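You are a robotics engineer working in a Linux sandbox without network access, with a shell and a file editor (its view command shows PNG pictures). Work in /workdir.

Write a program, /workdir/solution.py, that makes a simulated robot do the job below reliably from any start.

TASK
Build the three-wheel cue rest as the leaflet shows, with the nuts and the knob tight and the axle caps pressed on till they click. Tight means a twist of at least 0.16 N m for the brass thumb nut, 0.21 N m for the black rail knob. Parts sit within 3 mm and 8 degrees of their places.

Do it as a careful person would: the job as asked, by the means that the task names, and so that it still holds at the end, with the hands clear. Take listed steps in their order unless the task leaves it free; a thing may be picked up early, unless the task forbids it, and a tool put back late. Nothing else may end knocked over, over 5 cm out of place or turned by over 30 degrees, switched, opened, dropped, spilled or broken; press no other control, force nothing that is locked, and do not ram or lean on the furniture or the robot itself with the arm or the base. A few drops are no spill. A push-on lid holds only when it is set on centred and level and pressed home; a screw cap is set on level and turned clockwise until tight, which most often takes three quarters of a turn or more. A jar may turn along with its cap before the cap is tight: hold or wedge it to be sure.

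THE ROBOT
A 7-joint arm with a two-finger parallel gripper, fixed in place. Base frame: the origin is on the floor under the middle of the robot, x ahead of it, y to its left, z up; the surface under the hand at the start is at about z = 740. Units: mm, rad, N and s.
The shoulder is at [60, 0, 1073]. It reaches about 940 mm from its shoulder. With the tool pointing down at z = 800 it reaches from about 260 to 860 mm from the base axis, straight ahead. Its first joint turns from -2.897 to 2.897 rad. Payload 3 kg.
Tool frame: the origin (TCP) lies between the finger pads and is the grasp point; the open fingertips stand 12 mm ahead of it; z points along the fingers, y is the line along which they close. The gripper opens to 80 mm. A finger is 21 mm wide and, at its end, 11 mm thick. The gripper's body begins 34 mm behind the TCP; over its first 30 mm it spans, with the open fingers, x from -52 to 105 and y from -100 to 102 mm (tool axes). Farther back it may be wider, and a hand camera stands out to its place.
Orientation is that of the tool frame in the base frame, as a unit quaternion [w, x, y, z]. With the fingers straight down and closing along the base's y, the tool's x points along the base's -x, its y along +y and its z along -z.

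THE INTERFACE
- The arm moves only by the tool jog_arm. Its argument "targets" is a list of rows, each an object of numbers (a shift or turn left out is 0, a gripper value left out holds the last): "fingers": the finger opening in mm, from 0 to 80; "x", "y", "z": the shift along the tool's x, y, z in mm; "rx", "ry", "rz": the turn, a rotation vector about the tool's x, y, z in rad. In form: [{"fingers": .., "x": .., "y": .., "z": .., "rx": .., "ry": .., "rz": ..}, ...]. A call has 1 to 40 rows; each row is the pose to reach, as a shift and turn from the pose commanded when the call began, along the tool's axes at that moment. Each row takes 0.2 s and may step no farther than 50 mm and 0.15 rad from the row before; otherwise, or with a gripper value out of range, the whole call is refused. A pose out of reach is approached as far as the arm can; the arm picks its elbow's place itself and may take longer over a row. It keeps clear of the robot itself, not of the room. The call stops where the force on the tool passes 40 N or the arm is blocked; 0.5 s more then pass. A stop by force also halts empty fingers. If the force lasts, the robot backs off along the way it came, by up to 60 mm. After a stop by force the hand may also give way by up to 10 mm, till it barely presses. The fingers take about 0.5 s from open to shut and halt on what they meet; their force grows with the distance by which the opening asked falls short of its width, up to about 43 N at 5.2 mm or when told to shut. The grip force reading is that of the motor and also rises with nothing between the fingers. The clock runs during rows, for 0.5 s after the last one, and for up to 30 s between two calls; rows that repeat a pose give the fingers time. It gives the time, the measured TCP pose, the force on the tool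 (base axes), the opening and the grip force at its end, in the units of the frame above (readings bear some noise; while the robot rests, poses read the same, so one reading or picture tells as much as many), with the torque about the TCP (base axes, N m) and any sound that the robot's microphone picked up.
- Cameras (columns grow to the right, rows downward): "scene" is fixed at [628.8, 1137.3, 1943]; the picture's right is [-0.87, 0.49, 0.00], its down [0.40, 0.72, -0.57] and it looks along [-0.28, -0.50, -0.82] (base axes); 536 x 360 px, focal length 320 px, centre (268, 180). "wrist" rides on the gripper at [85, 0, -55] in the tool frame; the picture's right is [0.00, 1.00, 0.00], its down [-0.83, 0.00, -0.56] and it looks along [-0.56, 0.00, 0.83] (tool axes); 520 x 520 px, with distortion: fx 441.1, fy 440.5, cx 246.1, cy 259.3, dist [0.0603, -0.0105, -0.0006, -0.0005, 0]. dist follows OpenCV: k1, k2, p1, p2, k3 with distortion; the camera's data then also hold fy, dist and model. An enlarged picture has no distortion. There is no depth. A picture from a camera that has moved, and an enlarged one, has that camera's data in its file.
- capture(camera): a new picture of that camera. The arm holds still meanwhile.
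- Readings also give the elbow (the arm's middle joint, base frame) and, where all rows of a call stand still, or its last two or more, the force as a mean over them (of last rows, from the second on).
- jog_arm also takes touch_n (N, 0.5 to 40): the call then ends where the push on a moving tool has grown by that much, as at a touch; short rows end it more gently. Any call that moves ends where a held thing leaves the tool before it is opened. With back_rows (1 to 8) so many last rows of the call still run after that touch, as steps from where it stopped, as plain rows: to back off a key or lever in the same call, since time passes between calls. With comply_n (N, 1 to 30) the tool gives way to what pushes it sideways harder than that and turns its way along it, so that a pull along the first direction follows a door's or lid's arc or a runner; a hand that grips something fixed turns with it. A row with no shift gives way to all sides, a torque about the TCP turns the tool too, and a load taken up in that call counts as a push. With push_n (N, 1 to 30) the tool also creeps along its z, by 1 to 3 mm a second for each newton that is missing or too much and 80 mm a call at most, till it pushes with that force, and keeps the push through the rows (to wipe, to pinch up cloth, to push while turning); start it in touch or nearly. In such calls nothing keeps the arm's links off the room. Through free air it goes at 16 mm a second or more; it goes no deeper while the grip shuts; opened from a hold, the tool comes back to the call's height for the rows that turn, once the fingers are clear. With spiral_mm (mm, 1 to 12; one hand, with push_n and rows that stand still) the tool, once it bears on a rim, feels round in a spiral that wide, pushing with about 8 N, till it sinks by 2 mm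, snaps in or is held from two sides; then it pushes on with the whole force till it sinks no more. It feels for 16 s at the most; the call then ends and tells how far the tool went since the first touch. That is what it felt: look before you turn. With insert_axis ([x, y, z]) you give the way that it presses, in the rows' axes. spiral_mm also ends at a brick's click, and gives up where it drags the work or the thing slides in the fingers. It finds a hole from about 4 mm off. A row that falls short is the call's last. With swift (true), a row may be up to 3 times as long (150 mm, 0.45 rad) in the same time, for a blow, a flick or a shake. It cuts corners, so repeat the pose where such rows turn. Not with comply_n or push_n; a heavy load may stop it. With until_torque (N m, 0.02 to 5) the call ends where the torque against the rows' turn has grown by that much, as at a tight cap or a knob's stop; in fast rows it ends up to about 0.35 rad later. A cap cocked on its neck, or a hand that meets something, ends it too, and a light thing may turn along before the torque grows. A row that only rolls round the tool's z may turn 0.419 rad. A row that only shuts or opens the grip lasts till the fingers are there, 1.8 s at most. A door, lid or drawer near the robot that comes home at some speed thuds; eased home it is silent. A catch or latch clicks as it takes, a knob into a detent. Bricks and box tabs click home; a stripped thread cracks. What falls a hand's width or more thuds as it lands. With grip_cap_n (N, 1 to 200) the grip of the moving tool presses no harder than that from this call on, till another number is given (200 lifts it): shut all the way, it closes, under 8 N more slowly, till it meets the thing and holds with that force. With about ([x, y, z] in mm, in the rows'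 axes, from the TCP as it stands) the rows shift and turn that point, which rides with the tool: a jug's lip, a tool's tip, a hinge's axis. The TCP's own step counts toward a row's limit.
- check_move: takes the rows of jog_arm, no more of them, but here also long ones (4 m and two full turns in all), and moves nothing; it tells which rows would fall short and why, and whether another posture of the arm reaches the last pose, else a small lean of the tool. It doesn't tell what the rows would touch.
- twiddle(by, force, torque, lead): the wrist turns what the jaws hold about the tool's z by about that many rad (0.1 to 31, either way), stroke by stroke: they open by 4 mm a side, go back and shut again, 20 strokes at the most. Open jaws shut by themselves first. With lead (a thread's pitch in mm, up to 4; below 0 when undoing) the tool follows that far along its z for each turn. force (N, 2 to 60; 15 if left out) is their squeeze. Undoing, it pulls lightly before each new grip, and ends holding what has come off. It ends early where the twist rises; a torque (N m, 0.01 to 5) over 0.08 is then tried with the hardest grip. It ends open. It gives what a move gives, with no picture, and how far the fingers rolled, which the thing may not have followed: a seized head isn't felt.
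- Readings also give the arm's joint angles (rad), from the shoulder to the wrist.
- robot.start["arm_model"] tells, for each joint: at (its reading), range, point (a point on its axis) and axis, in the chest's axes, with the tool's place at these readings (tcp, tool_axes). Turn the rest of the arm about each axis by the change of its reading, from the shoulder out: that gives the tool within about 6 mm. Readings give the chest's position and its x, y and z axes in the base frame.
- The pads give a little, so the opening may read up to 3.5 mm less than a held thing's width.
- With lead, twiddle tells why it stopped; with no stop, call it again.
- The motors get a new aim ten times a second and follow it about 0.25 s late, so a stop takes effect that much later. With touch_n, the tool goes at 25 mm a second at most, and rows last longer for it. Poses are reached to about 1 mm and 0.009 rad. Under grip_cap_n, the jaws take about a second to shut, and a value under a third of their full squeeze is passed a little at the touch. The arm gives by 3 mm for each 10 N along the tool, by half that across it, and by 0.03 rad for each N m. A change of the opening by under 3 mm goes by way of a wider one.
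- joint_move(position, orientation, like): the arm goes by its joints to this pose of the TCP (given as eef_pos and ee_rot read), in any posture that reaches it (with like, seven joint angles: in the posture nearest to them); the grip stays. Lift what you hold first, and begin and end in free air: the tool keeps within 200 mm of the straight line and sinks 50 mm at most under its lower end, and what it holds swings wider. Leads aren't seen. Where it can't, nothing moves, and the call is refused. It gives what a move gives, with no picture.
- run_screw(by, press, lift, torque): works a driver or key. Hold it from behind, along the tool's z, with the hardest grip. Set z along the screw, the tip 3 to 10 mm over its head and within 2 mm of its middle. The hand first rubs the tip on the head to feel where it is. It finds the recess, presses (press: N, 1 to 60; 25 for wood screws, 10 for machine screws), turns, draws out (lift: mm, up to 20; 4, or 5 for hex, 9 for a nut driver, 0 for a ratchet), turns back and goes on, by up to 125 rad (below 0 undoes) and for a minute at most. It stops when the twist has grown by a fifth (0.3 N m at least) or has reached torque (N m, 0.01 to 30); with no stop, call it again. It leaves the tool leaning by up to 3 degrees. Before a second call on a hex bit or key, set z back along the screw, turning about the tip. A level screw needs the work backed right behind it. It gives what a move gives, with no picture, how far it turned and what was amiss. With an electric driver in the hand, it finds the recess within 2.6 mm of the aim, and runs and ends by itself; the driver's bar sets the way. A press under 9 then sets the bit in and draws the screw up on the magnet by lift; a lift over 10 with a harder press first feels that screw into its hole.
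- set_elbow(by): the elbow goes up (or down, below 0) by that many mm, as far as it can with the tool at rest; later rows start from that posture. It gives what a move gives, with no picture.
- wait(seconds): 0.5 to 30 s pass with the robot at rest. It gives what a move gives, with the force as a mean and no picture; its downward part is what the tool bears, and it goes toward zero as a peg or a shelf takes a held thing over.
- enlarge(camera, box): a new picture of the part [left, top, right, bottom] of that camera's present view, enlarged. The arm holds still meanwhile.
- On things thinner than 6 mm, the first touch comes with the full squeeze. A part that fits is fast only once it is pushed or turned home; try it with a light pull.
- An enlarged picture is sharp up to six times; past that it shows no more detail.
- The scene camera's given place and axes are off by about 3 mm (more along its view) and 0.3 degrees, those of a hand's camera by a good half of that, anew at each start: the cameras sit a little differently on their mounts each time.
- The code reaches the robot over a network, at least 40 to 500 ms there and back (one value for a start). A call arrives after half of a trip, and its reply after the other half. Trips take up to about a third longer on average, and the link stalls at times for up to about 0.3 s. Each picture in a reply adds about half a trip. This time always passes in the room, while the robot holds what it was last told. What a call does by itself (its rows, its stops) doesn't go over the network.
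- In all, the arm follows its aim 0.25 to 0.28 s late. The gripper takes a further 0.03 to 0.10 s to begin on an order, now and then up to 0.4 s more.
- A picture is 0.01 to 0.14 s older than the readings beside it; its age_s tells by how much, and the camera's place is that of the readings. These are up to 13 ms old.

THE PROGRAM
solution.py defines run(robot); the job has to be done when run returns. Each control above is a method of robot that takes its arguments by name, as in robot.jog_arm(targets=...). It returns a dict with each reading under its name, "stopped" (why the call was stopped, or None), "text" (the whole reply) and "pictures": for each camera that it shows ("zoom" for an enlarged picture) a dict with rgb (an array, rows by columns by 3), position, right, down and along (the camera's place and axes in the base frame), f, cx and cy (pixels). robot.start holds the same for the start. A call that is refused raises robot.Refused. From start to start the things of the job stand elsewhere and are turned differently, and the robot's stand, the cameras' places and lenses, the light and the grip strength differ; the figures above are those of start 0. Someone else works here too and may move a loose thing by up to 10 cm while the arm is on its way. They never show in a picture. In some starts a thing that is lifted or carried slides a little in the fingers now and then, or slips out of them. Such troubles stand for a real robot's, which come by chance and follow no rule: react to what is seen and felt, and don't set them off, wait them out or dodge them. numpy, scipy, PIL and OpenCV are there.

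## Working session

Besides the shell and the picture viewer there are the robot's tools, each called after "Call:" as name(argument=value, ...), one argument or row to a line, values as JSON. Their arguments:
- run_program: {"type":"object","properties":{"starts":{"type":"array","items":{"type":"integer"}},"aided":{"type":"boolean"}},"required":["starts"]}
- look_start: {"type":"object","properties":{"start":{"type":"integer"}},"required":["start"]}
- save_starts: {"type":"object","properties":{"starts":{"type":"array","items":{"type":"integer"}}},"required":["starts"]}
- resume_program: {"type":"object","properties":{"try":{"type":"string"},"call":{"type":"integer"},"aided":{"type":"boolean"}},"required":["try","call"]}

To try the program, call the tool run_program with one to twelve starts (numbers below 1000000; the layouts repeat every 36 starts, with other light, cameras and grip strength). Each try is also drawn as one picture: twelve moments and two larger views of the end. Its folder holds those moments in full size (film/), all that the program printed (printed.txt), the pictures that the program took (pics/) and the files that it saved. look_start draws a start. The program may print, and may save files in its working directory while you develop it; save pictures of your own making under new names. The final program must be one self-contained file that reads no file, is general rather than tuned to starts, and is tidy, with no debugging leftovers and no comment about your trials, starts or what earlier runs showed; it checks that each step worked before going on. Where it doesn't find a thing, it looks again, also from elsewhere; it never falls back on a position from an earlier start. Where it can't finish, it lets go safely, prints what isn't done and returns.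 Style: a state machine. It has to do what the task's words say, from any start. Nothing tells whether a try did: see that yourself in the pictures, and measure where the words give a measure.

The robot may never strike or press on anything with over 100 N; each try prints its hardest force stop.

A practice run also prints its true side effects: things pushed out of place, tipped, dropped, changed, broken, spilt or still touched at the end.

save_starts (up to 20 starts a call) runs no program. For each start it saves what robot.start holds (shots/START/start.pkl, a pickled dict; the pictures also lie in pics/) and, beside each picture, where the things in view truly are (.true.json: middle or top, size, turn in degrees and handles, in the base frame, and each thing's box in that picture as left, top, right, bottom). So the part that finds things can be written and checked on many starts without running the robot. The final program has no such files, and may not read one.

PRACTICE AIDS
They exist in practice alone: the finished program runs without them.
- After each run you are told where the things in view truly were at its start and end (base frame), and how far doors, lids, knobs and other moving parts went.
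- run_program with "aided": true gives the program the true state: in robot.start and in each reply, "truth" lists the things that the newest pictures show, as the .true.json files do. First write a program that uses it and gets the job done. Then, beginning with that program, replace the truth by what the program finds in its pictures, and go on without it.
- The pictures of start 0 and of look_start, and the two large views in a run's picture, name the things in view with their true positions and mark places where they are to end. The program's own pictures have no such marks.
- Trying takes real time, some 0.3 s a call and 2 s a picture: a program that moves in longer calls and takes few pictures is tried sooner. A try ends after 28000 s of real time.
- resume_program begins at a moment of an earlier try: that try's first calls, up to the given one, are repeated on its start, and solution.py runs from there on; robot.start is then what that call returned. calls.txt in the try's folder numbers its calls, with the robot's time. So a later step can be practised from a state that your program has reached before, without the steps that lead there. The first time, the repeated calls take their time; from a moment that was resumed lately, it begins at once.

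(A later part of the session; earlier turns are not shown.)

```bash
cd /workdir && cat src/80_builder.py
```

```text
# ---------------------------------------------------------------- the job

SEEK_BEARINGS = (-0.8, -0.27, 0.27, 0.8, 1.25)
LOOK_ALIKES = {WASHER: (SPACER, CAP), SPACER: (WASHER, CAP), CAP: (WASHER, SPACER), WHEEL: (SPACER, WASHER),
               KNOB: (CAP,), BAR: (KNOB,)}
STROKE_START, STROKE, TWIST_START = 3.2, 4.9, 1.6
SEEN, WELL_SEEN, CERTAIN = 0.22, 0.3, 0.42      # by the share of a part's edges that is found
PATIENCE = 16                                   # the hitches that one step may have


class Hitch(Exception):
    """Something didn't go as it should."""


def expect(condition, trouble):
    if not condition:
        raise Hitch(trouble)


class Builder:
    """The job as a state machine: each state is a method that returns the next, or None at the end."""

    def __init__(self, robot):
        self.robot, self.arm = robot, Arm(robot)
        self.eyes = Eyes(robot, self.arm)
        self.steps, self.bench = leaflet_steps(), None
        self.step, self.part = self.steps[0], None
        self.held, self.width = None, 0.0       # the carried part's pose in the tool's frame, and its width
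        self.seating = None                     # its pose on the seat, and how far above that it is let go
        self.lost_at, self.searches = None, 0

    def work(self):
        state = self.find_frame
        while state:
            if self.step.hitches >= PATIENCE:
                state = self.give_up
            try:
                state = state()
            except (Hitch, self.robot.Refused) as hitch:
                print(f"{self.step.kind.name}: {hitch}")
                self.step.hitches += 1
                state = self.recover

    # ---- moving and looking

    def load(self):
        points = [finger_points(0, 80)]
        if self.held is not None:
            points.append(apply(self.held, self.step.kind.shape.surface[::7]))
        return np.vstack(points)

    def way_to(self, goal, *then):
        """A way over everything to the goal, from which the arm can go on to the further poses, or None."""
        if self.arm.is_twisted():
            self.arm.untwist()
        ways = islice(routes(self.bench.skyline, self.arm.aim, goal, self.load()), 3)
        return next((way for way in ways if self.arm.can_move(*way, *then)), None)

    def travel(self, *way):
        expect(self.arm.move(*way, rest=2), self.arm.stop)

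    def go(self, goal, *then):
        way = self.way_to(goal, *then)
        if way:
            self.travel(*way)
        return bool(way)

    def rise(self):
        """Straight up, till the hand and what it holds are above everything."""
        for _ in range(3):
            short = 6 - self.bench.skyline.room(apply(self.arm.aim, self.load()), 0)
            if short < 1 or self.arm.move(shifted(self.arm.aim, UP * short), rest=2):
                return
        raise Hitch("the hand doesn't come up")

    def take(self, tool):
        """Feels its way to the tool pose and grips. Gives the pose at which the fingers shut."""
        arm = self.arm
        if arm.move(tool, step=5, touch_n=5):
            arm.settle(tool, 0.8)
        reached = arm.pose
        expect(distance(reached, tool) < 2.5, "the fingers met something")
        arm.grip(self.width)
        expect(self.holds_on(), "the fingers missed the part")
        return reached

    def let_go(self):
        self.held = None
        self.arm.fingers(self.width + RELEASE)
        self.rise()
        self.arm.fingers(80)

    def visit(self, target, away, yaw, pitch=0.0, unlike=()):
        """Brings the camera to where it shows the target."""
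        bench = self.bench
        found = stations(bench.relief(but=self.part), bench.skyline, self.eyes, target, away, yaw, pitch, unlike)
        expect(any(self.go(T) for T in islice(found, 10)), "there is no place to look from")

    def hidden(self, but=None, frame=True):
        """A test for what the fingers, the carried part and the things on the frame hide."""
        things = self.bench.fitted(but) + [(FRAME, self.bench.frame)] * frame
        if self.held is not None:
            things.append((self.step.kind.shape, self.arm.pose @ self.held))
        return behind(things)

    def holds_on(self):
        return self.width - 4 < self.arm.opening < self.width + 3

    def look_in_hand(self):
        kind, hidden = self.step.kind, behind([])
        view = self.eyes.close_up(apply(self.arm.pose, self.held[:3, 3]), kind.shape.radius + 10)
        self.held = in_hand(kind, view, self.held, hidden)
        seen = agreement(kind.shape, view.tool @ self.held, [view], hidden)[0]
        expect(self.holds_on() and seen > SEEN, "the part isn't in the hand as it should be")

    def look_at_seat(self):
        """Measures the frame, which has some play, and the arm under the seat anew. Gives the close view."""
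        bench, step, kind = self.bench, self.step, self.step.kind
        middle = bench.seat(step)[:3, 3] + UP * kind.rise / 2
        views = [self.eyes.whole(), self.eyes.close_up(middle, kind.shape.radius + 20)]
        bench.frame = refit(FRAME, bench.frame, middle, views, self.hidden(frame=False))
        if step.base:
            T = refit(ARM.shape, bench.frame @ step.base.fitted, middle, views, self.hidden(but=step.base))
            step.base.fitted = inverse(bench.frame) @ T
        return views[1]

    def look_on_peg(self, views):
        """Measures the step's part on its peg. Gives its shift from the seat, or None if it isn't seen."""
        step, seat, hidden = self.step, self.bench.seat(self.step), self.hidden(but=self.step)
        T = on_peg(step.kind, views, seat, hidden)
        if sorted(agreement(step.kind.shape, T, views, hidden))[-2:][0] < WELL_SEEN:
            return None
        step.fitted = inverse(self.bench.frame) @ T
        return difference(seat, T)

    # ---- states: finding things

    def find_frame(self):
        arm, eyes = self.arm, self.eyes
        here = bearing(arm.pose[:3, 3] - SHOULDER)
        for angle in sorted(SEEK_BEARINGS, key=lambda angle: abs(angle - here)):
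            target = SHOULDER * [1, 1, 0] + heading(angle) * (590 + 40 * (self.step.hitches % 3)) + UP * PLATE
            if arm.is_twisted():
                arm.untwist()
            arm.move(eyes.station(target, 500, angle, 0.12), rest=2)
            middle = grey_ring(eyes.whole())
            if middle is not None:
                arm.move(eyes.station(middle, 370, bearing(middle - SHOULDER), 0.2), rest=2)
                frame = frame_near(eyes.close_up(middle, 160), middle)
                if frame is not None:
                    self.bench = Bench(frame, self.steps)
                    return self.survey
        raise Hitch("the frame isn't to be seen")

    def overview(self, yaw):
        views = []
        for y in (-300, 0, 300):
            self.visit(apply(self.bench.board, [15, y, 0]), 470, yaw, 0.25)
            views += self.eyes.quarters()
        return views

    def survey(self):
        """Calibrates the camera on the frame, and charts the board, the leaflet and the parts."""
        bench, eyes = self.bench, self.eyes
        wide, near, middle = self.overview(0.0), [], apply(bench.frame, [10, 0, 0])
        for yaw in (2.9, 1.2, -1.3):
            self.visit(middle, 290, yaw, 0.1, near)
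            near.append(eyes.close_up(middle, 130))
        for spoke, yaw in zip(SPOKES, (-0.8, 0.8, 2.4)):
            self.visit(apply(bench.frame, 70 * heading(spoke)), 150, yaw)
            near.append(eyes.whole())
        eyes.refine_mount()
        bench.frame = calibrate(eyes.mount, FRAME, bench.frame, near + wide,
                                np.repeat(narrowing(4, 0.2), 2), level(bench.frame))
        expect(agreement(FRAME, bench.frame, near, reach=0.25).min() > SEEN, "the frame doesn't look as it should")
        board = bench.frame @ inverse(FRAME_ON_BOARD)
        board = fit(SLAB, board, wide, narrowing(3, 0.3), prior=level(board))
        bench.lay_out(board, Chart(wide, board, [], (140, -400), (300, 400)).leaflet())
        bench.notice(wide)
        bench.charted = True
        return self.choose

    def choose(self):
        """Takes up the leaflet's next step, and the likeliest part for it."""
        self.step = next((step for step in self.steps if not step.done), self.step)
        kind = self.step.kind
        if self.step.done:
            return self.finish
        if self.step.fitted is not None:
            return self.check
        parts = [part for part in self.bench.loose if part.failures < 3
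                 and (part.votes[kind] or not part.known and part.kind in LOOK_ALIKES.get(kind, ()))]
        if not parts or self.lost_at is not None:
            return self.search
        self.part = min(parts, key=lambda part: part.failures - 1.5 * min(part.votes[kind], 0.8) - 3 * part.guessed
                        + (part.kind is not kind) + distance(part.pose, self.arm.pose) / 2000)
        return self.inspect

    def search(self):
        """Looks again: round the place where a part went missing, or else all over the table, at times afresh."""
        bench, place, self.lost_at = self.bench, self.lost_at, None
        if place is not None:
            place = np.r_[place[:2], BOARD]
            for yaw in (0.0, 2.0):
                self.visit(place, 300, yaw, 0.25)
                bench.notice([self.eyes.whole()], place)
            return self.comb if np.linalg.norm(place - bench.frame[:3, 3]) < 220 else self.choose
        self.searches += 1
        self.step.hitches += 1
        views = self.overview((0.0, 1.2, 2.8, -1.2)[self.searches % 4])
        if self.searches % 3 == 0:
            bench.loose.clear()
        bench.notice(views)
        for part in bench.loose:
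            part.failures, part.known = min(part.failures, 2), False
        return self.choose if self.searches % 2 else self.comb

    def comb(self):
        """Goes over the frame, patch by patch, for the outline of a part that may have fallen onto it."""
        bench, kind, guesses = self.bench, self.step.kind, []
        middle, count = bench.frame @ pose(None, (10, 0, 8)), 2 if kind.long else 4
        self.visit(middle[:3, 3], 380, 0.7 * (self.step.hitches % 4), 0.45)
        bench.frame = refit(FRAME, bench.frame, middle[:3, 3], [self.eyes.close_up(middle[:3, 3], 130)],
                            self.hidden(frame=False))
        span = 124 / count
        ticks = (2 * np.arange(count) + 1 - count) * span
        for place in middle[:3, 3] + grid(ticks, ticks, [0]):
            view = blank(self.eyes.close_up(place, span + kind.shape.radius + 4), bench.built())
            T = guess(kind, view, place, span + 1)
            guesses.append(Part(kind, T, agreement(kind.shape, T, [view], reach=0.3)[0], guessed=True))
        guesses.sort(key=lambda part: -part.votes[kind])
        bench.loose += [part for part in guesses[:3] if part.votes[kind] > SEEN]
        return self.choose

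    def inspect(self):
        """Measures the chosen part from two sides, or from three if it is hard to make out."""
        bench, part, views = self.bench, self.part, []
        part.views, wanted = [], {step.kind for step in self.steps if step.fitted is None}
        for yaw in np.array([-0.5, 1.1, 2.7]) + 0.9 * part.failures:
            self.visit(part.pose[:3, 3], 180, yaw, 0.0, views)
            bench.notice([self.eyes.whole()], part.pose[:3, 3])
            if part not in bench.loose:
                return self.choose
            size = max(part.kind.shape.radius, self.step.kind.shape.radius)
            views.append(blank(self.eyes.close_up(part.pose[:3, 3], size + 16), bench.built()))
            if len(views) > 1:
                kinds = {self.step.kind, *part.votes, *LOOK_ALIKES.get(part.kind, ())}
                kinds |= {kind for kind in wanted if len(views) > 2 and not kind.long}
                kind, T, score = identify(kinds & wanted, views, part.pose, self.hidden())
                if not SEEN < score < CERTAIN:
                    break
        if score < WELL_SEEN:
            part.failures += 1
            if part.guessed:
                bench.loose.remove(part)
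            return self.choose
        bench.measured(part, kind, T, views)
        return self.pick if kind is self.step.kind else self.choose

    # ---- states: handling a part

    def pick(self):
        arm, part, kind = self.arm, self.part, self.step.kind
        for grasp in islice(Planner(self.bench, self.step, part).grasps(), 12):
            if way := self.way_to(shifted(grasp.tool, -50 * grasp.approach), grasp.tool):
                break
        else:
            return self.drag
        part.failures += 1
        arm.fingers(grasp.opening)
        self.travel(*way)
        view, hidden = self.eyes.close_up(part.pose[:3, 3], kind.shape.radius + 8), self.hidden()
        unmoved = anchor(part.pose, np.eye(3), [0.4] * 3 + [0.03] * 3)
        T = fit(kind.shape, part.pose, [view], narrowing(0.6), hidden, unmoved)
        expect(agreement(kind.shape, T, [view], hidden)[0] > 0.7 * SEEN, "the part isn't where it was")
        part.tried.append(grasp.tool[:3, :3])
        self.width = grasp.width
        held = inverse(self.take(grasp.tool)) @ part.pose
        held[1, 3] = grasp.held[1, 3]
        expect(arm.move(shifted(arm.aim, -12 * grasp.approach), step=4, rest=0, touch_n=12), "the part doesn't come up")
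        self.held = kind.upright(held, -UP)
        self.bench.loose.remove(part)
        self.travel(shifted(arm.aim, -25 * grasp.approach))
        self.look_in_hand()
        return self.carry

    def drag(self):
        """Draws a part that the fingers can't get round to a handier place, under the shut fingertips."""
        arm, part = self.arm, self.part
        for poses in islice(Planner(self.bench, self.step, part).drags(), 10):
            if way := self.way_to(shifted(poses[0], UP * 20), poses[0], poses[-1]):
                break
        else:
            part.failures += 1
            raise Hitch("the fingers can't get at the part")
        arm.fingers(0)
        self.travel(*way)
        arm.move(shifted(poses[0], UP * -4), step=2.5, touch_n=3)
        start = arm.pose
        arm.follow([shifted(start, (P - poses[0])[:3, 3]) for P in poses[:1] * 3 + poses + poses[-1:]], push_n=6)
        part.pose, part.views = shifted(part.pose, (arm.pose - start)[:3, 3] * [1, 1, 0]), []
        self.rise()
        arm.fingers(80)
        self.step.hitches += 1
        return self.inspect

    def carry(self):
        """Takes the part to above its peg, if it can be mounted as it is held."""
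        planner = Planner(self.bench, self.step, None)
        if planner.is_square(self.held, self.width):
            for seat, gap in islice(planner.seatings(self.held, self.width), 8):
                S = seat @ inverse(self.held)
                if self.go(shifted(S, UP * (self.step.kind.rise + 14)), S):
                    self.seating = inverse(self.bench.seat(self.step)) @ seat, gap
                    return self.insert
        return self.lay_down

    def lay_down(self):
        """Sets the part down, as upright as may be, where it is easy to take."""
        arm, part = self.arm, self.part
        layings = Planner(self.bench, self.step, None).layings(self.held, self.width, arm.pose[:3, 3])
        expect(any(self.go(shifted(L, UP * 20), L) for L in islice(layings, 10)), "there is no place to set it down")
        arm.move(shifted(arm.aim, UP * -30), step=3, touch_n=3)
        part.pose, part.views, part.tried, part.failures = arm.pose @ self.held, [], [], 0
        self.bench.loose.append(part)
        self.let_go()
        self.step.hitches += 1
        return self.inspect

    def height(self):
        """How far the carried part is above its seat."""
        return (self.arm.pose @ self.held - self.bench.seat(self.step))[2, 3]

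    def over_seat(self, height):
        return shifted(self.bench.seat(self.step) @ self.seating[0] @ inverse(self.held), UP * height)

    def insert(self):
        """Lowers the part over its peg, till it stands on its seat, its thread or its catch."""
        arm, kind, gap = self.arm, self.step.kind, self.seating[1]
        stand = kind.thread.run if kind.thread else gap
        for attempt in range(3):
            arm.sounds.clear()
            self.look_at_seat()
            self.travel(self.over_seat(kind.rise + 4))
            self.look_in_hand()
            if lean_in_hand(self.held) > kind.lean + 0.05:
                return self.lay_down
            self.travel(self.over_seat(kind.rise + 2.5))
            arm.settle(self.over_seat(kind.rise + 2.5), 0.45)
            arm.move(shifted(arm.aim, UP * ((gap + 1 if gap else -1) - kind.rise - 2.5)), step=2.5, touch_n=4)
            if kind is CAP:
                self.step.fast = self.press()
            elif self.height() > stand + 2.5:
                arm.move(shifted(arm.aim, UP * (stand - self.height())), step=2.5, touch_n=9)
                if attempt and self.height() > kind.rise - 2:
                    arm.send([{"z": 0}] * 5, push_n=5, spiral_mm=3)
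            expect(self.holds_on(), "the part has left the hand")
            if self.step.fast if kind is CAP else self.height() < kind.rise - 2:
                self.step.fitted = inverse(self.bench.frame) @ arm.pose @ self.held
                if kind.thread:
                    self.held = None
                    return self.screw
                self.let_go()
                return self.check
            self.travel(shifted(arm.aim, UP * (kind.rise + 14 - self.height())))
        raise Hitch("the part doesn't go onto its peg")

    def press(self):
        """Presses a cap home; true once it has clicked."""
        arm = self.arm
        for force in (5, 8, 12):
            if not arm.sounds or self.height() > 1.5:
                arm.send([{"z": 0}] * 8, push_n=force)
        return self.height() < 1.5 and arm.sounds[-1:] in (["snap"], ["click"])

    def wind_back(self, yaw):
        """Opens, and turns the upright hand round the nut or knob to this yaw."""
        arm, step = self.arm, self.step
        arm.fingers(self.width + RELEASE)
        if slant(-arm.aim[:3, 2]) > 0.03:
            self.travel(self.round_nut(posture(arm.aim)[0]))
        arm.roll(posture(arm.aim)[0] - yaw)

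    def round_nut(self, yaw):
        hold, middle = self.step.kind.holds[0], self.bench.seat(self.step)[:3, 3]
        middle[2] = apply(self.bench.frame @ self.step.fitted, hold.middle)[2] + FINGER_TIP - hold.depth
        return pose(tool_axes(yaw + bearing(middle - SHOULDER)), middle)

    def grip_nut(self):
        arm = self.arm
        expect(arm.move(self.round_nut(posture(arm.aim)[0]), step=4, touch_n=8), "the fingers met something")
        arm.grip(self.width)
        expect(self.holds_on(), "the fingers missed the part")

    def screw(self):
        """Runs a nut or knob down its stud, stroke by stroke, till it bears on its seat."""
        arm, step, thread = self.arm, self.step, self.step.kind.thread
        bears = False
        for stroke in range(20):
            self.wind_back(STROKE_START)
            if bears or stroke % 3 == 0:
                off = self.look_on_peg([self.look_at_seat()])
                expect(off is not None, "it isn't on its stud")
                if bears and off[2] < 0.8:
                    return self.tighten
            self.grip_nut()
            height = (self.bench.frame @ step.fitted - self.bench.seat(step))[2, 3]
            if height > thread.run - 1.2:
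                arm.send([{"z": 0}] * 4, push_n=5)
            yaw = posture(arm.pose)[0]
            arm.roll(STROKE, lead=thread.pitch, until_torque=0.08)
            bears = "torque" in arm.stop
            sunk = thread.pitch * (yaw - posture(arm.pose)[0]) / (2 * np.pi)
            step.fitted = shifted(step.fitted, -UP * min(sunk, height))
        raise Hitch("it doesn't run down its stud")

    def tighten(self):
        """Twists it till it has stood more than the twist asked for, twice in one grip."""
        for torque in self.step.kind.thread.torques:
            self.wind_back(TWIST_START)
            self.look_at_seat()
            self.grip_nut()
            if self.arm.twist(1.3, torque) and self.arm.twist(0.9, torque):
                self.step.fast = True
                self.let_go()
                return self.check
        raise Hitch("it doesn't get tight")

    def check(self):
        """Looks from two or three sides whether the step's part sits in its place, and sees to it if it doesn't."""
        bench, step, views = self.bench, self.step, []
        for more in (0.0, 1.5, -1.5):
            self.visit(bench.seat(step)[:3, 3], 160, np.clip(posture(self.arm.aim)[0], -0.5, 2.0) + more, 0.0, views)
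            views.append(self.look_at_seat())
            off = self.look_on_peg(views) if len(views) > 1 else None
            if off is not None and np.linalg.norm(off[:3]) < 1.6 and np.linalg.norm(off[3:]) < 0.08 and step.fast:
                step.done = True
                for earlier in step.disturbs:
                    earlier.done = False
                return self.choose
        self.step.hitches += 1
        if off is not None and step.kind.thread:
            return self.take_nut
        if off is not None and step.kind is ARM and off[2] < 1.5:
            return self.centre
        for later in self.steps[self.steps.index(step):]:
            later.done = False
        fitted, step.fitted, step.fast = step.fitted, None, step.kind.rests
        if off is None:
            self.lost_at = bench.seat(step)[:3, 3]
            return self.search
        self.part = Part(step.kind, bench.frame @ fitted)
        bench.loose.append(self.part)
        bench.measured(self.part, step.kind, self.part.pose, views)
        return self.pick

    def take_nut(self):
        """Goes back to a nut or knob that is on its stud."""
        self.width = self.step.kind.holds[0].width
        self.arm.fingers(self.width + RELEASE)
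        expect(self.go(shifted(self.round_nut(EASY_YAW), UP * 25)), "it is out of reach")
        self.grip_nut()
        return self.screw

    def centre(self):
        """Slides an arm along its slot, till the stud is in the middle."""
        arm, hold, T = self.arm, ARM.holds[0], self.bench.frame @ self.step.fitted
        place, self.width = apply(T, hold.middle) + UP * (FINGER_TIP - hold.depth), hold.width
        tools = sorted((pose(tool_axes(bearing(T[:3, 0]) + end), place) for end in (0, np.pi)), key=wrist_turn)
        arm.fingers(self.width + RELEASE)
        expect(any(self.go(shifted(G, UP * 35), G) for G in tools), "it is out of reach")
        self.take(shifted(arm.aim, UP * -35))
        arm.settle(shifted(arm.pose, (self.bench.seat(self.step) - T)[:3, 3] * [1, 1, 0]), 0.6)
        self.let_go()
        return self.check

    # ---- states: ending and mending

    def recover(self):
        """Gets the hand free and empty after a hitch."""
        arm = self.arm
        if self.bench is None or not self.bench.charted:
            return self.find_frame
        arm.wait()
        if self.held is not None and self.holds_on():
            self.rise()
            return self.lay_down
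        dropped = self.held is not None
        self.width = min(arm.opening, 80 - RELEASE)
        self.let_go()
        if dropped:
            self.lost_at = arm.pose[:3, 3]
            if np.linalg.norm((self.lost_at - self.bench.seat(self.step)[:3, 3])[:2]) < 45:
                return self.check
        if self.step.hitches > 2:
            arm.untwist()
        return self.choose

    def give_up(self):
        """Lets go safely and tells what isn't done."""
        left = Counter(step.kind.name for step in self.steps if not step.done)
        print("Not done:", ", ".join(f"{count} x {name}" for name, count in left.items()))
        try:
            if self.held is not None and self.holds_on():
                self.lay_down()
            elif self.bench:
                self.width = min(self.arm.opening, 80 - RELEASE)
                self.let_go()
        except (Hitch, self.robot.Refused) as hitch:
            print("The hand isn't clear:", hitch)

    def finish(self):
        """Takes the hand well away from the finished cue rest."""
        self.visit(self.bench.frame[:3, 3], 330, 0.0)
        print("The cue rest is built.")


def run(robot):
    Builder(robot).work()
```

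```bash
cd /workdir && cat src/10_geometry.py src/25_models.py src/30_view.py
```

```text
import heapq
import re
from collections import Counter, namedtuple
from contextlib import suppress
from functools import cache, cached_property
from itertools import islice, product, takewhile

import cv2
import numpy as np
from numpy.lib.stride_tricks import sliding_window_view
from scipy.linalg import block_diag
from scipy.spatial.transform import Rotation

UP = np.array([0.0, 0.0, 1.0])
FREE = 1e6


# ---------------------------------------------------------------- geometry

def unit(v):
    v = np.asarray(v, float)
    return v / np.maximum(np.linalg.norm(v, axis=-1, keepdims=True), 1e-12)


def grid(*axes):
    return np.stack(np.meshgrid(*axes, indexing="ij"), -1).reshape(-1, len(axes))


def turn(vector):
    return Rotation.from_rotvec(vector).as_matrix()


def turn_vector(R):
    return Rotation.from_matrix(R).as_rotvec()


def turn_between(a, b):
    """The smallest rotation that takes the unit vector a to b."""
    axis = np.cross(a, b)
    if np.linalg.norm(axis) < 1e-9:
        axis = np.cross(a, [1.0, 0.0, 0.0] if abs(a[0]) < 0.9 else [0.0, 1.0, 0.0])
    return turn(unit(axis) * np.arccos(np.clip(np.dot(a, b), -1, 1)))


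def pose(R=None, p=(0, 0, 0)):
    T = np.eye(4)
    if R is not None:
        T[:3, :3] = R
    T[:3, 3] = p
    return T


def inverse(T):
    return pose(T[:3, :3].T, -T[:3, :3].T @ T[:3, 3])


def apply(T, points):
    return np.asarray(points, float) @ T[:3, :3].T + T[:3, 3]


def shifted(T, by):
    return pose(T[:3, :3], T[:3, 3] + by)


def nudged(T, step):
    """T after a shift and a turn (six numbers) along its own axes."""
    return T @ pose(turn(step[3:6]), step[:3])


def difference(A, B):
    """The shift and turn that take A to B, along the axes of A."""
    D = inverse(A) @ B
    return np.r_[D[:3, 3], turn_vector(D[:3, :3])]


def distance(A, B):
    return float(np.linalg.norm(A[:3, 3] - B[:3, 3]))


def wrap(angle, low=-np.pi):
    return (angle - low) % (2 * np.pi) + low


def heading(angle):
    return np.array([np.cos(angle), np.sin(angle), 0.0])


def bearing(v):
    return float(np.arctan2(v[1], v[0]))


def slant(axis):
    """The angle between an axis and the vertical."""
    return float(np.arccos(np.clip(axis[2], -1, 1)))


def ramp(value, low, high):
    return np.clip((value - low) / (high - low), 0, 1)


# ---------------------------------------------------------------- the kit

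TABLE, BOARD, POSTS, PLATE = 740.0, 749.0, 757.0, 761.0     # heights of the tops
SPOKES = (np.pi, np.pi / 3, -np.pi / 3)
STUD_RADIUS, STUD_LENGTH = 80.0, 23.0
RAIL = np.array([111.0, 0.0, 14.1])                         # the foot of the rail stud
SLOT_X, AXLE_X, AXLE_LENGTH = 21.8, -29.1, 25.0             # along a slide arm


def peg(radius, height, tip, bevel, at):
    return Turned([(radius, 0), (radius, height - bevel), (tip, height)], [(tip, height, 0.05)],
                  [(radius, 1, height - bevel, 0.1)], at=at, gap=1.0)


def holed(radius, z, bevel):
    """The two circles of a hole's bevelled mouth in a face at z."""
    return [(radius + bevel, z, 0.0), (radius, z - np.sign(z) * bevel, 0.0)]


def both_faces(rings):
    return rings + [(r, -z, slack) for r, z, slack in rings]


def bevelled_bore(radius, half, bevel):
    return [(radius + bevel, -half), (radius, bevel - half), (radius, half - bevel), (radius + bevel, half)]


def hand_nut(radius, flute, collar, shoulder, half, bore):
    """A fluted head on a round collar, with a threaded bore."""
    mean = radius - flute
    rings = [(mean - 0.5, half, flute), (mean, half - 0.7, flute), (mean, shoulder, flute), (collar, 0.1 - half, 0.15)]
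    return Shape(Turned([(collar, -half), (collar, shoulder), (mean, shoulder), (mean, half - 0.7), (mean - 0.5, half)],
                        rings + both_faces(holed(bore, half, 0.5)),
                        [(radius - flute / 3, shoulder, half - 0.7, flute * 0.7), (collar, -half, shoulder, 0.05)],
                        bevelled_bore(bore, half, 0.5)))


def cue_rest_frame():
    """Its origin is the middle of the plate's top; x points to the rail block."""
    plate = Turned([(99.8, -12), (99.8, -1), (99, 0)], [(98.9, 0, 0.3), (99.6, -1, 0.3), (26.6, 0, 0.2)],
                   bore=[(26.2, -12), (26.2, -1), (26.6, 0)], gap=4)
    block = Block((32.1, 109.5, 26), (RAIL[0], 0, RAIL[2] - 13), slack=0.25, feet=False)
    studs = [peg(2.95, STUD_LENGTH, 1.96, 1, STUD_RADIUS * heading(a)) for a in SPOKES]
    pins = [peg(3.05, 7.5, 1.6, 1.3, RAIL + [0, y, 0]) for y in (-38, 38)]
    ribs = [Block((36, 3.8, 4), turn(UP * a) @ [76, y, 2], slack=0.35, gap=3, feet=False, yaw=a)
            for a in SPOKES for y in (-12.6, 12.6)]
    return Shape(plate, block, peg(3.95, STUD_LENGTH, 2.9, 1, RAIL), *studs, *pins, *ribs)


FRAME = cue_rest_frame()

# The board's origin is the middle of its top; it has the frame's axes.
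BOARD_SIZE = np.array([280, 700])
FRAME_ON_BOARD = pose(None, (-21.6, 0, PLATE - BOARD))
SLAB = Shape(Block((*BOARD_SIZE, 9), (0, 0, -4.5), gap=6, slack=0.3, feet=False))
POST_PLACES = np.array([(x, 160, 0) for x in (-87, -27, 33)])
FITTINGS = Shape(*[peg(7, POSTS - BOARD, 6.9, 0.1, at) for at in POST_PLACES],
                 *[peg(7, 11, 6.9, 0.1, (-98, y, 0)) for y in (-76.5, 76.5)],
                 *[Block((33, 16, 16), (88.5, y, 8)) for y in (-63, 63)], Block((14, 50, 16), (112, 0, 8)))
TABLE_FRONT = -183
LABEL = np.array([(-136, 227), (-123, 337)])

# The leaflet's origin is the middle of its foot; it leans back along x.
LEAFLET_WIDTH, LEAFLET_DEPTH, LEAFLET_HEIGHT = 420, 134, 265


# A hold: the pads close round an `axis`, or along a `normal` across it, on faces `width` apart. They may
# bear on the points of `patch`, at best on `full` of them. The fingertips pass the `middle` by `depth`.
Hold = namedtuple("Hold", "middle axis normal width depth patch full cost")
X, Y = np.eye(3)[:2]


def round_hold(z, half, width, depth, x=0, cost=0.0):
    return [Hold((x, 0, z), UP, None, width, depth, grid([x], [0], z + np.linspace(-half, half, 21)), 21, cost)]


def flat_holds(length, normal, width, height, depth, places):
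    along, across = grid(np.arange(0.5 - length / 2, length / 2), np.arange(0.5 - height / 2, height / 2)).T
    patch = np.outer(along, X) + np.outer(across, np.cross(X, normal))
    return [Hold((x, 0, 0), X, normal, width, depth, patch, 190, cost) for x, cost in places]


class Kind:
    """A kind of part. `rise`: how far above its seat it meets its peg. `drop`: how far above its seat
    it may be let go. `lean`: how far it may lean in the hand. `turns`: how it may be turned on its
    seat. `thread`: the pitch, the run from the first turn to the seat, and the torques to try for."""

    def __init__(self, name, shape, holds, rise, drop=0.0, lean=0.3, turns=24, two_sided=False, thread=None):
        self.name, self.shape, self.holds = name, shape, holds
        self.rise, self.drop, self.lean, self.turns = rise, drop, lean, turns
        self.two_sided, self.thread = two_sided, thread
        self.long, self.rests = turns <= 2, drop > 0

    def upright(self, T, up=UP):
        """The same pose, with a two-sided part's axis on the side of `up`."""
        return T @ pose(turn(X * np.pi)) if self.two_sided and T[:3, 2] @ up < 0 else T

    def bottom(self, T):
        return float(apply(T, self.shape.surface)[:, 2].min())


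Thread = namedtuple("Thread", "pitch run torques")

ARM = Kind("slide arm",
           Shape(Block((79.8, 19.7, 10), holes=[(SLOT_X, 5.8, 3.7, 2.6)]),
                 peg(3.97, AXLE_LENGTH, 2.8, 1.2, (AXLE_X, 0, 5))),
           flat_holds(80, Y, 20, 10, 3.0, ((-15, 0), (-28, 0.6), (4, 0.8), (24, 1.4)))
           + round_hold(21, 8, 8, 5.0, x=AXLE_X, cost=2.5),
           rise=23, drop=3.0, turns=1)
BAR = Kind("clamp bar",
           Shape(Block((99.7, 21.8, 10), holes=[(x, r, r, r) for x, r in ((-38, 3.85), (0, 4.85), (38, 3.85))])),
           flat_holds(100, Y, 22, 10, 3.0, ((0, 0), (-18, 0.6), (18, 0.6), (-36, 2), (36, 2)))
           + flat_holds(100, UP, 10, 22, -3.0, ((0, 1),)),
           rise=23, drop=1.5, turns=2, two_sided=True)
WASHER = Kind("washer",
              Shape(Turned([(9.95, -1), (9.95, 1)], both_faces([(9.85, 0.95, 0.1)] + holed(3.4, 1, 0.3)),
                           bore=bevelled_bore(3.4, 1, 0.3))),
              round_hold(0, 1, 20, 2.8), rise=13, drop=5.0, two_sided=True)
SPACER = Kind("spacer",
              Shape(Turned([(7.5, -4), (7.5, 4)], both_faces([(7.35, 3.95, 0.1)] + holed(4.4, 4, 0.5)),
                           [(7.5, -3.7, 3.7, 0.0)], bevelled_bore(4.4, 4, 0.5), gap=1.0)),
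              round_hold(0, 4, 15, 2.4), rise=25, drop=3.0, two_sided=True)
WHEEL = Kind("wheel",
             Shape(Turned([(11.5, -5), (13, -3.5), (13, 3.5), (11.5, 5)],
                          both_faces([(13, 3.5, 0.0), (11.5, 5, 0.0), (8.5, 5, 0.05)] + holed(4.4, 5, 0.6)),
                          [(13, -3.5, 3.5, 0.0)], bevelled_bore(4.4, 5, 0.6))),
             round_hold(0, 3.5, 26, 3.3), rise=17, drop=3.0, two_sided=True)
CAP = Kind("axle cap",
           Shape(Turned([(7.5, -5.5), (7.5, 4), (6.8, 4.8), (2, 5.5)],
                        [(7.4, -5.45, 0.1), (6.8, 4.8, 0.1), (4.2, -5.5, 0.2)], [(7.5, -5.3, 4, 0.0)],
                        [(4.2, -5.5), (4.2, 2), (-1, 2.1)], gap=0.8)),
           round_hold(-0.7, 4.7, 15, 2.0), rise=7, lean=0.1)
NUT = Kind("thumb nut", hand_nut(13.0, 0.3, 8.05, -1.2, 7.5, 3.4), round_hold(3.1, 4.2, 26, 6.5),
           rise=11, lean=0.15, thread=Thread(1.0, 5.5, (0.24, 0.22, 0.20)))
KNOB = Kind("rail knob", hand_nut(17.0, 0.8, 8.9, -2.3, 9.5, 4.4), round_hold(3.6, 5.8, 34, 6.5),
            rise=13, lean=0.15, thread=Thread(1.25, 8.0, (0.30, 0.27, 0.25)))


class Step:
    """One part of the leaflet and its seat: on the frame, or on the part of an earlier step."""

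    def __init__(self, kind, seat, base=None):
        self.kind, self.seat, self.base = kind, seat, base
        self.fitted = None      # the part's pose on the frame, once it is there
        self.fast = kind.rests
        self.done, self.hitches = False, 0
        self.disturbs = []      # earlier steps that are checked once more after this one


def leaflet_steps():
    spokes = [pose(turn(UP * a), STUD_RADIUS * heading(a)) for a in SPOKES]
    arms = [Step(ARM, spoke @ pose(None, (-SLOT_X, 0, 5))) for spoke in spokes]
    on_studs = [Step(kind, shifted(spoke, UP * z)) for kind, z in ((WASHER, 11), (NUT, 19.5)) for spoke in spokes]
    on_axles = [Step(kind, pose(None, (AXLE_X, 0, z)), arm)
                for kind, z in ((SPACER, 9), (WHEEL, 18), (CAP, 29.2)) for arm in arms]
    on_rail = [Step(kind, pose(turn(UP * np.pi / 2), RAIL + UP * z)) for kind, z in ((BAR, 5), (KNOB, 19.5))]
    for arm, washer in zip(arms, on_studs):
        washer.disturbs = [arm]
    on_rail[-1].disturbs = [step for step in on_studs + on_axles if step.kind in (NUT, CAP)]
    return arms + on_studs + on_axles + on_rail


# ---------------------------------------------------------------- pictures and edge fitting

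class Mount:
    """The hand camera's place on the tool: as the robot gives it, and the error in that."""

    def __init__(self, given):
        self.given, self.error, self.scale = given, np.eye(4), 1.0

    @property
    def true(self):
        return self.given @ self.error


def camera_pose(picture):
    axes = np.array([picture["right"], picture["down"], picture["along"]], float).T
    return pose(Rotation.from_matrix(axes).as_matrix(), picture["position"])


class View:
    """A picture without distortion, with its camera and its edges."""

    def __init__(self, picture, mount, opening):
        self.rgb, self.mount, self.opening = np.asarray(picture["rgb"]), mount, opening
        self.given = camera_pose(picture)
        self.focal, self.centre = picture["f"], np.array([picture["cx"], picture["cy"]], float)
        self.size = np.array(self.rgb.shape[1::-1])
        smooth = cv2.GaussianBlur(np.log(self.rgb.astype(np.float32) + 20), (0, 0), 1.1)
        gx, gy = (cv2.Sobel(smooth, cv2.CV_32F, *d, scale=1 / 8) for d in ((1, 0), (0, 1)))
        self.tensor = np.dstack([(a * b).mean(2) for a, b in ((gx, gx), (gx, gy), (gy, gy))])
        self.faint = 0.008 + 2 * float(np.sqrt(np.median(self.tensor[..., 0] + self.tensor[..., 2])))

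    @property
    def camera(self):
        return self.given @ self.mount.error

    @property
    def tool(self):
        return self.given @ inverse(self.mount.given)

    @property
    def f(self):
        return self.focal * self.mount.scale

    def project(self, points):
        q = apply(inverse(self.camera), points)
        return q[..., :2] / np.maximum(q[..., 2:], 1.0) * self.f + self.centre

    def rays(self, pixels):
        q = (np.asarray(pixels, float) - self.centre) / self.f
        return unit(np.concatenate([q, np.ones_like(q[..., :1])], -1)) @ self.camera[:3, :3].T

    def on_plane(self, pixels, z):
        eye, d = self.camera[:3, 3], self.rays(pixels)
        return eye + d * ((z - eye[2]) / np.minimum(d[..., 2:], -1e-3))

    def homography(self, origin):
        """Takes (column, line) of the level grid of 1 mm that starts at origin to pixels."""
        K = np.array([[self.f, 0, self.centre[0]], [0, self.f, self.centre[1]], [0, 0, 1]])
        return K @ (inverse(self.camera) @ origin)[:3, [1, 0, 3]]

    def from_grid(self, image, origin):
        return cv2.warpPerspective(image, self.homography(origin), tuple(self.size))

    def to_grid(self, image, origin, size):
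        return cv2.warpPerspective(image, self.homography(origin), (int(size[1]), int(size[0])),
                                   flags=cv2.INTER_LINEAR | cv2.WARP_INVERSE_MAP)

    def shows(self, pixels, border=2):
        return ((pixels > border) & (pixels < self.size - 1 - border)).all(-1)

    def clarity(self, J, nx, ny, strict=3.0):
        """How clear (0 to 1) an edge with this normal is where the gradients' products are J."""
        across = J[..., 0] * nx * nx + 2 * J[..., 1] * nx * ny + J[..., 2] * ny * ny
        e = np.sqrt(np.maximum(across - strict * (J[..., 0] + J[..., 2] - across), 0))
        return e / (e + self.faint)


class Outline:
    """The visible edge points of a shape at a pose, as one view shows them."""

    def __init__(self, view, shape, T, hidden=None):
        self.view = view
        in_camera = inverse(view.camera) @ T
        rows = shape.edges(inverse(in_camera)[:3, 3])
        q = apply(in_camera, rows[:, :3])
        along = rows[:, 3:6] @ in_camera[:3, :3].T
        flat = q[:, :2] / q[:, 2:]
        run = along[:, :2] - flat * along[:, 2:]
        pixels = flat * view.f + view.centre
        keep = view.shows(pixels) & (np.linalg.norm(run, axis=1) > 0.25)
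        if hidden:
            keep &= ~hidden(view, apply(T, rows[:, :3]))
        self.local, self.slack, self.q, self.pixels = rows[keep, :3], rows[keep, 6], q[keep], pixels[keep]
        self.length = np.minimum(np.linalg.norm(run[keep], axis=1), 1)
        self.normals = unit(run[keep, ::-1] * [-1, 1])
        self.outward = (self.normals * flat[keep]).sum(1)
        self.planes = np.c_[self.normals, -self.outward]
        self.pixel = self.q[:, 2] / view.f
        planes = self.planes @ in_camera[:3, :3]
        self.jacobian = np.c_[planes, np.cross(self.local, planes)]

    def strengths(self, steps):
        """How clear an edge there is so many pixels off each point, along its normal."""
        pixels = self.pixels[:, None] + self.normals[:, None] * steps[..., None]
        J = cv2.remap(self.view.tensor, pixels.astype(np.float32), None, cv2.INTER_LINEAR)
        return self.view.clarity(J, self.normals[:, :1], self.normals[:, 1:])

    def match(self, reach):
        """For each point: how far off (mm) the likeliest edge lies, its trust and the spread."""
        spread = np.sqrt(reach ** 2 + self.slack ** 2 + (0.6 * self.pixel) ** 2)
        if not len(spread):
            return spread, spread, spread
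        half = int(2.5 * (spread / self.pixel).max()) + 2
        steps = np.arange(-half, half + 1.0)
        e = self.strengths(steps)
        before, here, after = e[:, :-2], e[:, 1:-1], e[:, 2:]
        off = (steps[1:-1] + 0.5 * (after - before) / np.maximum(2 * here - before - after, 1e-6))
        off *= self.pixel[:, None]
        trust = ((here > before) & (here >= after)) * here ** 2 * np.exp(-0.5 * (off / spread[:, None]) ** 2)
        best = np.arange(len(e)), trust.argmax(1)
        return np.where(trust[best] > 0, off[best], 0.0), trust[best], spread


def blank(view, things):
    """Wipes the edges of these things, each a shape and its pose, out of the view."""
    keep = np.ones(view.tensor.shape[:2], np.uint8)
    for shape, T in things:
        o = Outline(view, shape, T)
        runs, widths = o.normals[:, ::-1] * [-2, 2] / o.pixel[:, None], (1 + 2 * o.slack) / o.pixel + 2
        for pixel, run, width in zip(o.pixels, runs, widths):
            cv2.line(keep, *np.round([pixel - run, pixel + run]).astype(int), 0, int(width))
    view.tensor *= keep[..., None]
    return view


def normal_equations(jacobian, off, trust, spread):
    weight = trust / spread ** 2
    return jacobian.T @ (jacobian * weight[:, None]), jacobian.T @ (weight * off)


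def fit(shape, T, views, reaches, hidden=None, prior=None):
    """Draws the shape's pose onto the edges in the views. A prior is a function of the pose
    that gives further equations (jacobian, misses), each scaled to a spread of one."""
    for reach in reaches:
        A, b = np.diag([1, 1, 1, 100, 100, 100]) / (2 * reach + 0.5) ** 2, np.zeros(6)
        for view in views:
            outline = Outline(view, shape, T, hidden)
            dA, db = normal_equations(outline.jacobian, *outline.match(reach))
            A, b = A + dA / 4, b + db / 4
        if prior:
            jacobian, misses = prior(T)
            A, b = A + jacobian.T @ jacobian, b + jacobian.T @ misses
        T = nudged(T, np.linalg.solve(A, b))
    return T


def agreement(shape, T, views, hidden=None, reach=0.15):
    """The share of the shape's edges that each view bears out."""
    shares = []
    for view in views:
        outline = Outline(view, shape, T, hidden)
        shares.append((outline.match(reach)[1] * outline.length).sum() / (outline.length.sum() + 8))
    return np.array(shares)


def calibrate(mount, shape, T, views, reaches, prior):
    """Fits the shape's pose together with the error of the camera's mount and lens."""
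    stiffness = 1 / np.array([2, 2, 3.5, 0.004, 0.004, 0.004, 0.002]) ** 2
    for reach in reaches:
        jacobian, misses = prior(T)
        A = block_diag(jacobian.T @ jacobian, np.diag(stiffness))
        b = np.r_[jacobian.T @ misses,
                  -stiffness * np.r_[mount.error[:3, 3], turn_vector(mount.error[:3, :3]), mount.scale - 1]]
        for view in views:
            o = Outline(view, shape, T)
            jacobian = np.c_[o.jacobian, -o.planes, -np.cross(o.q, o.planes), o.outward * o.q[:, 2]]
            dA, db = normal_equations(jacobian, *o.match(reach))
            A, b = A + dA / 4, b + db / 4
        step = np.linalg.solve(A, b)
        T, mount.error = nudged(T, step[:6]), nudged(mount.error, step[6:12])
        mount.scale += step[12]
    return T
```

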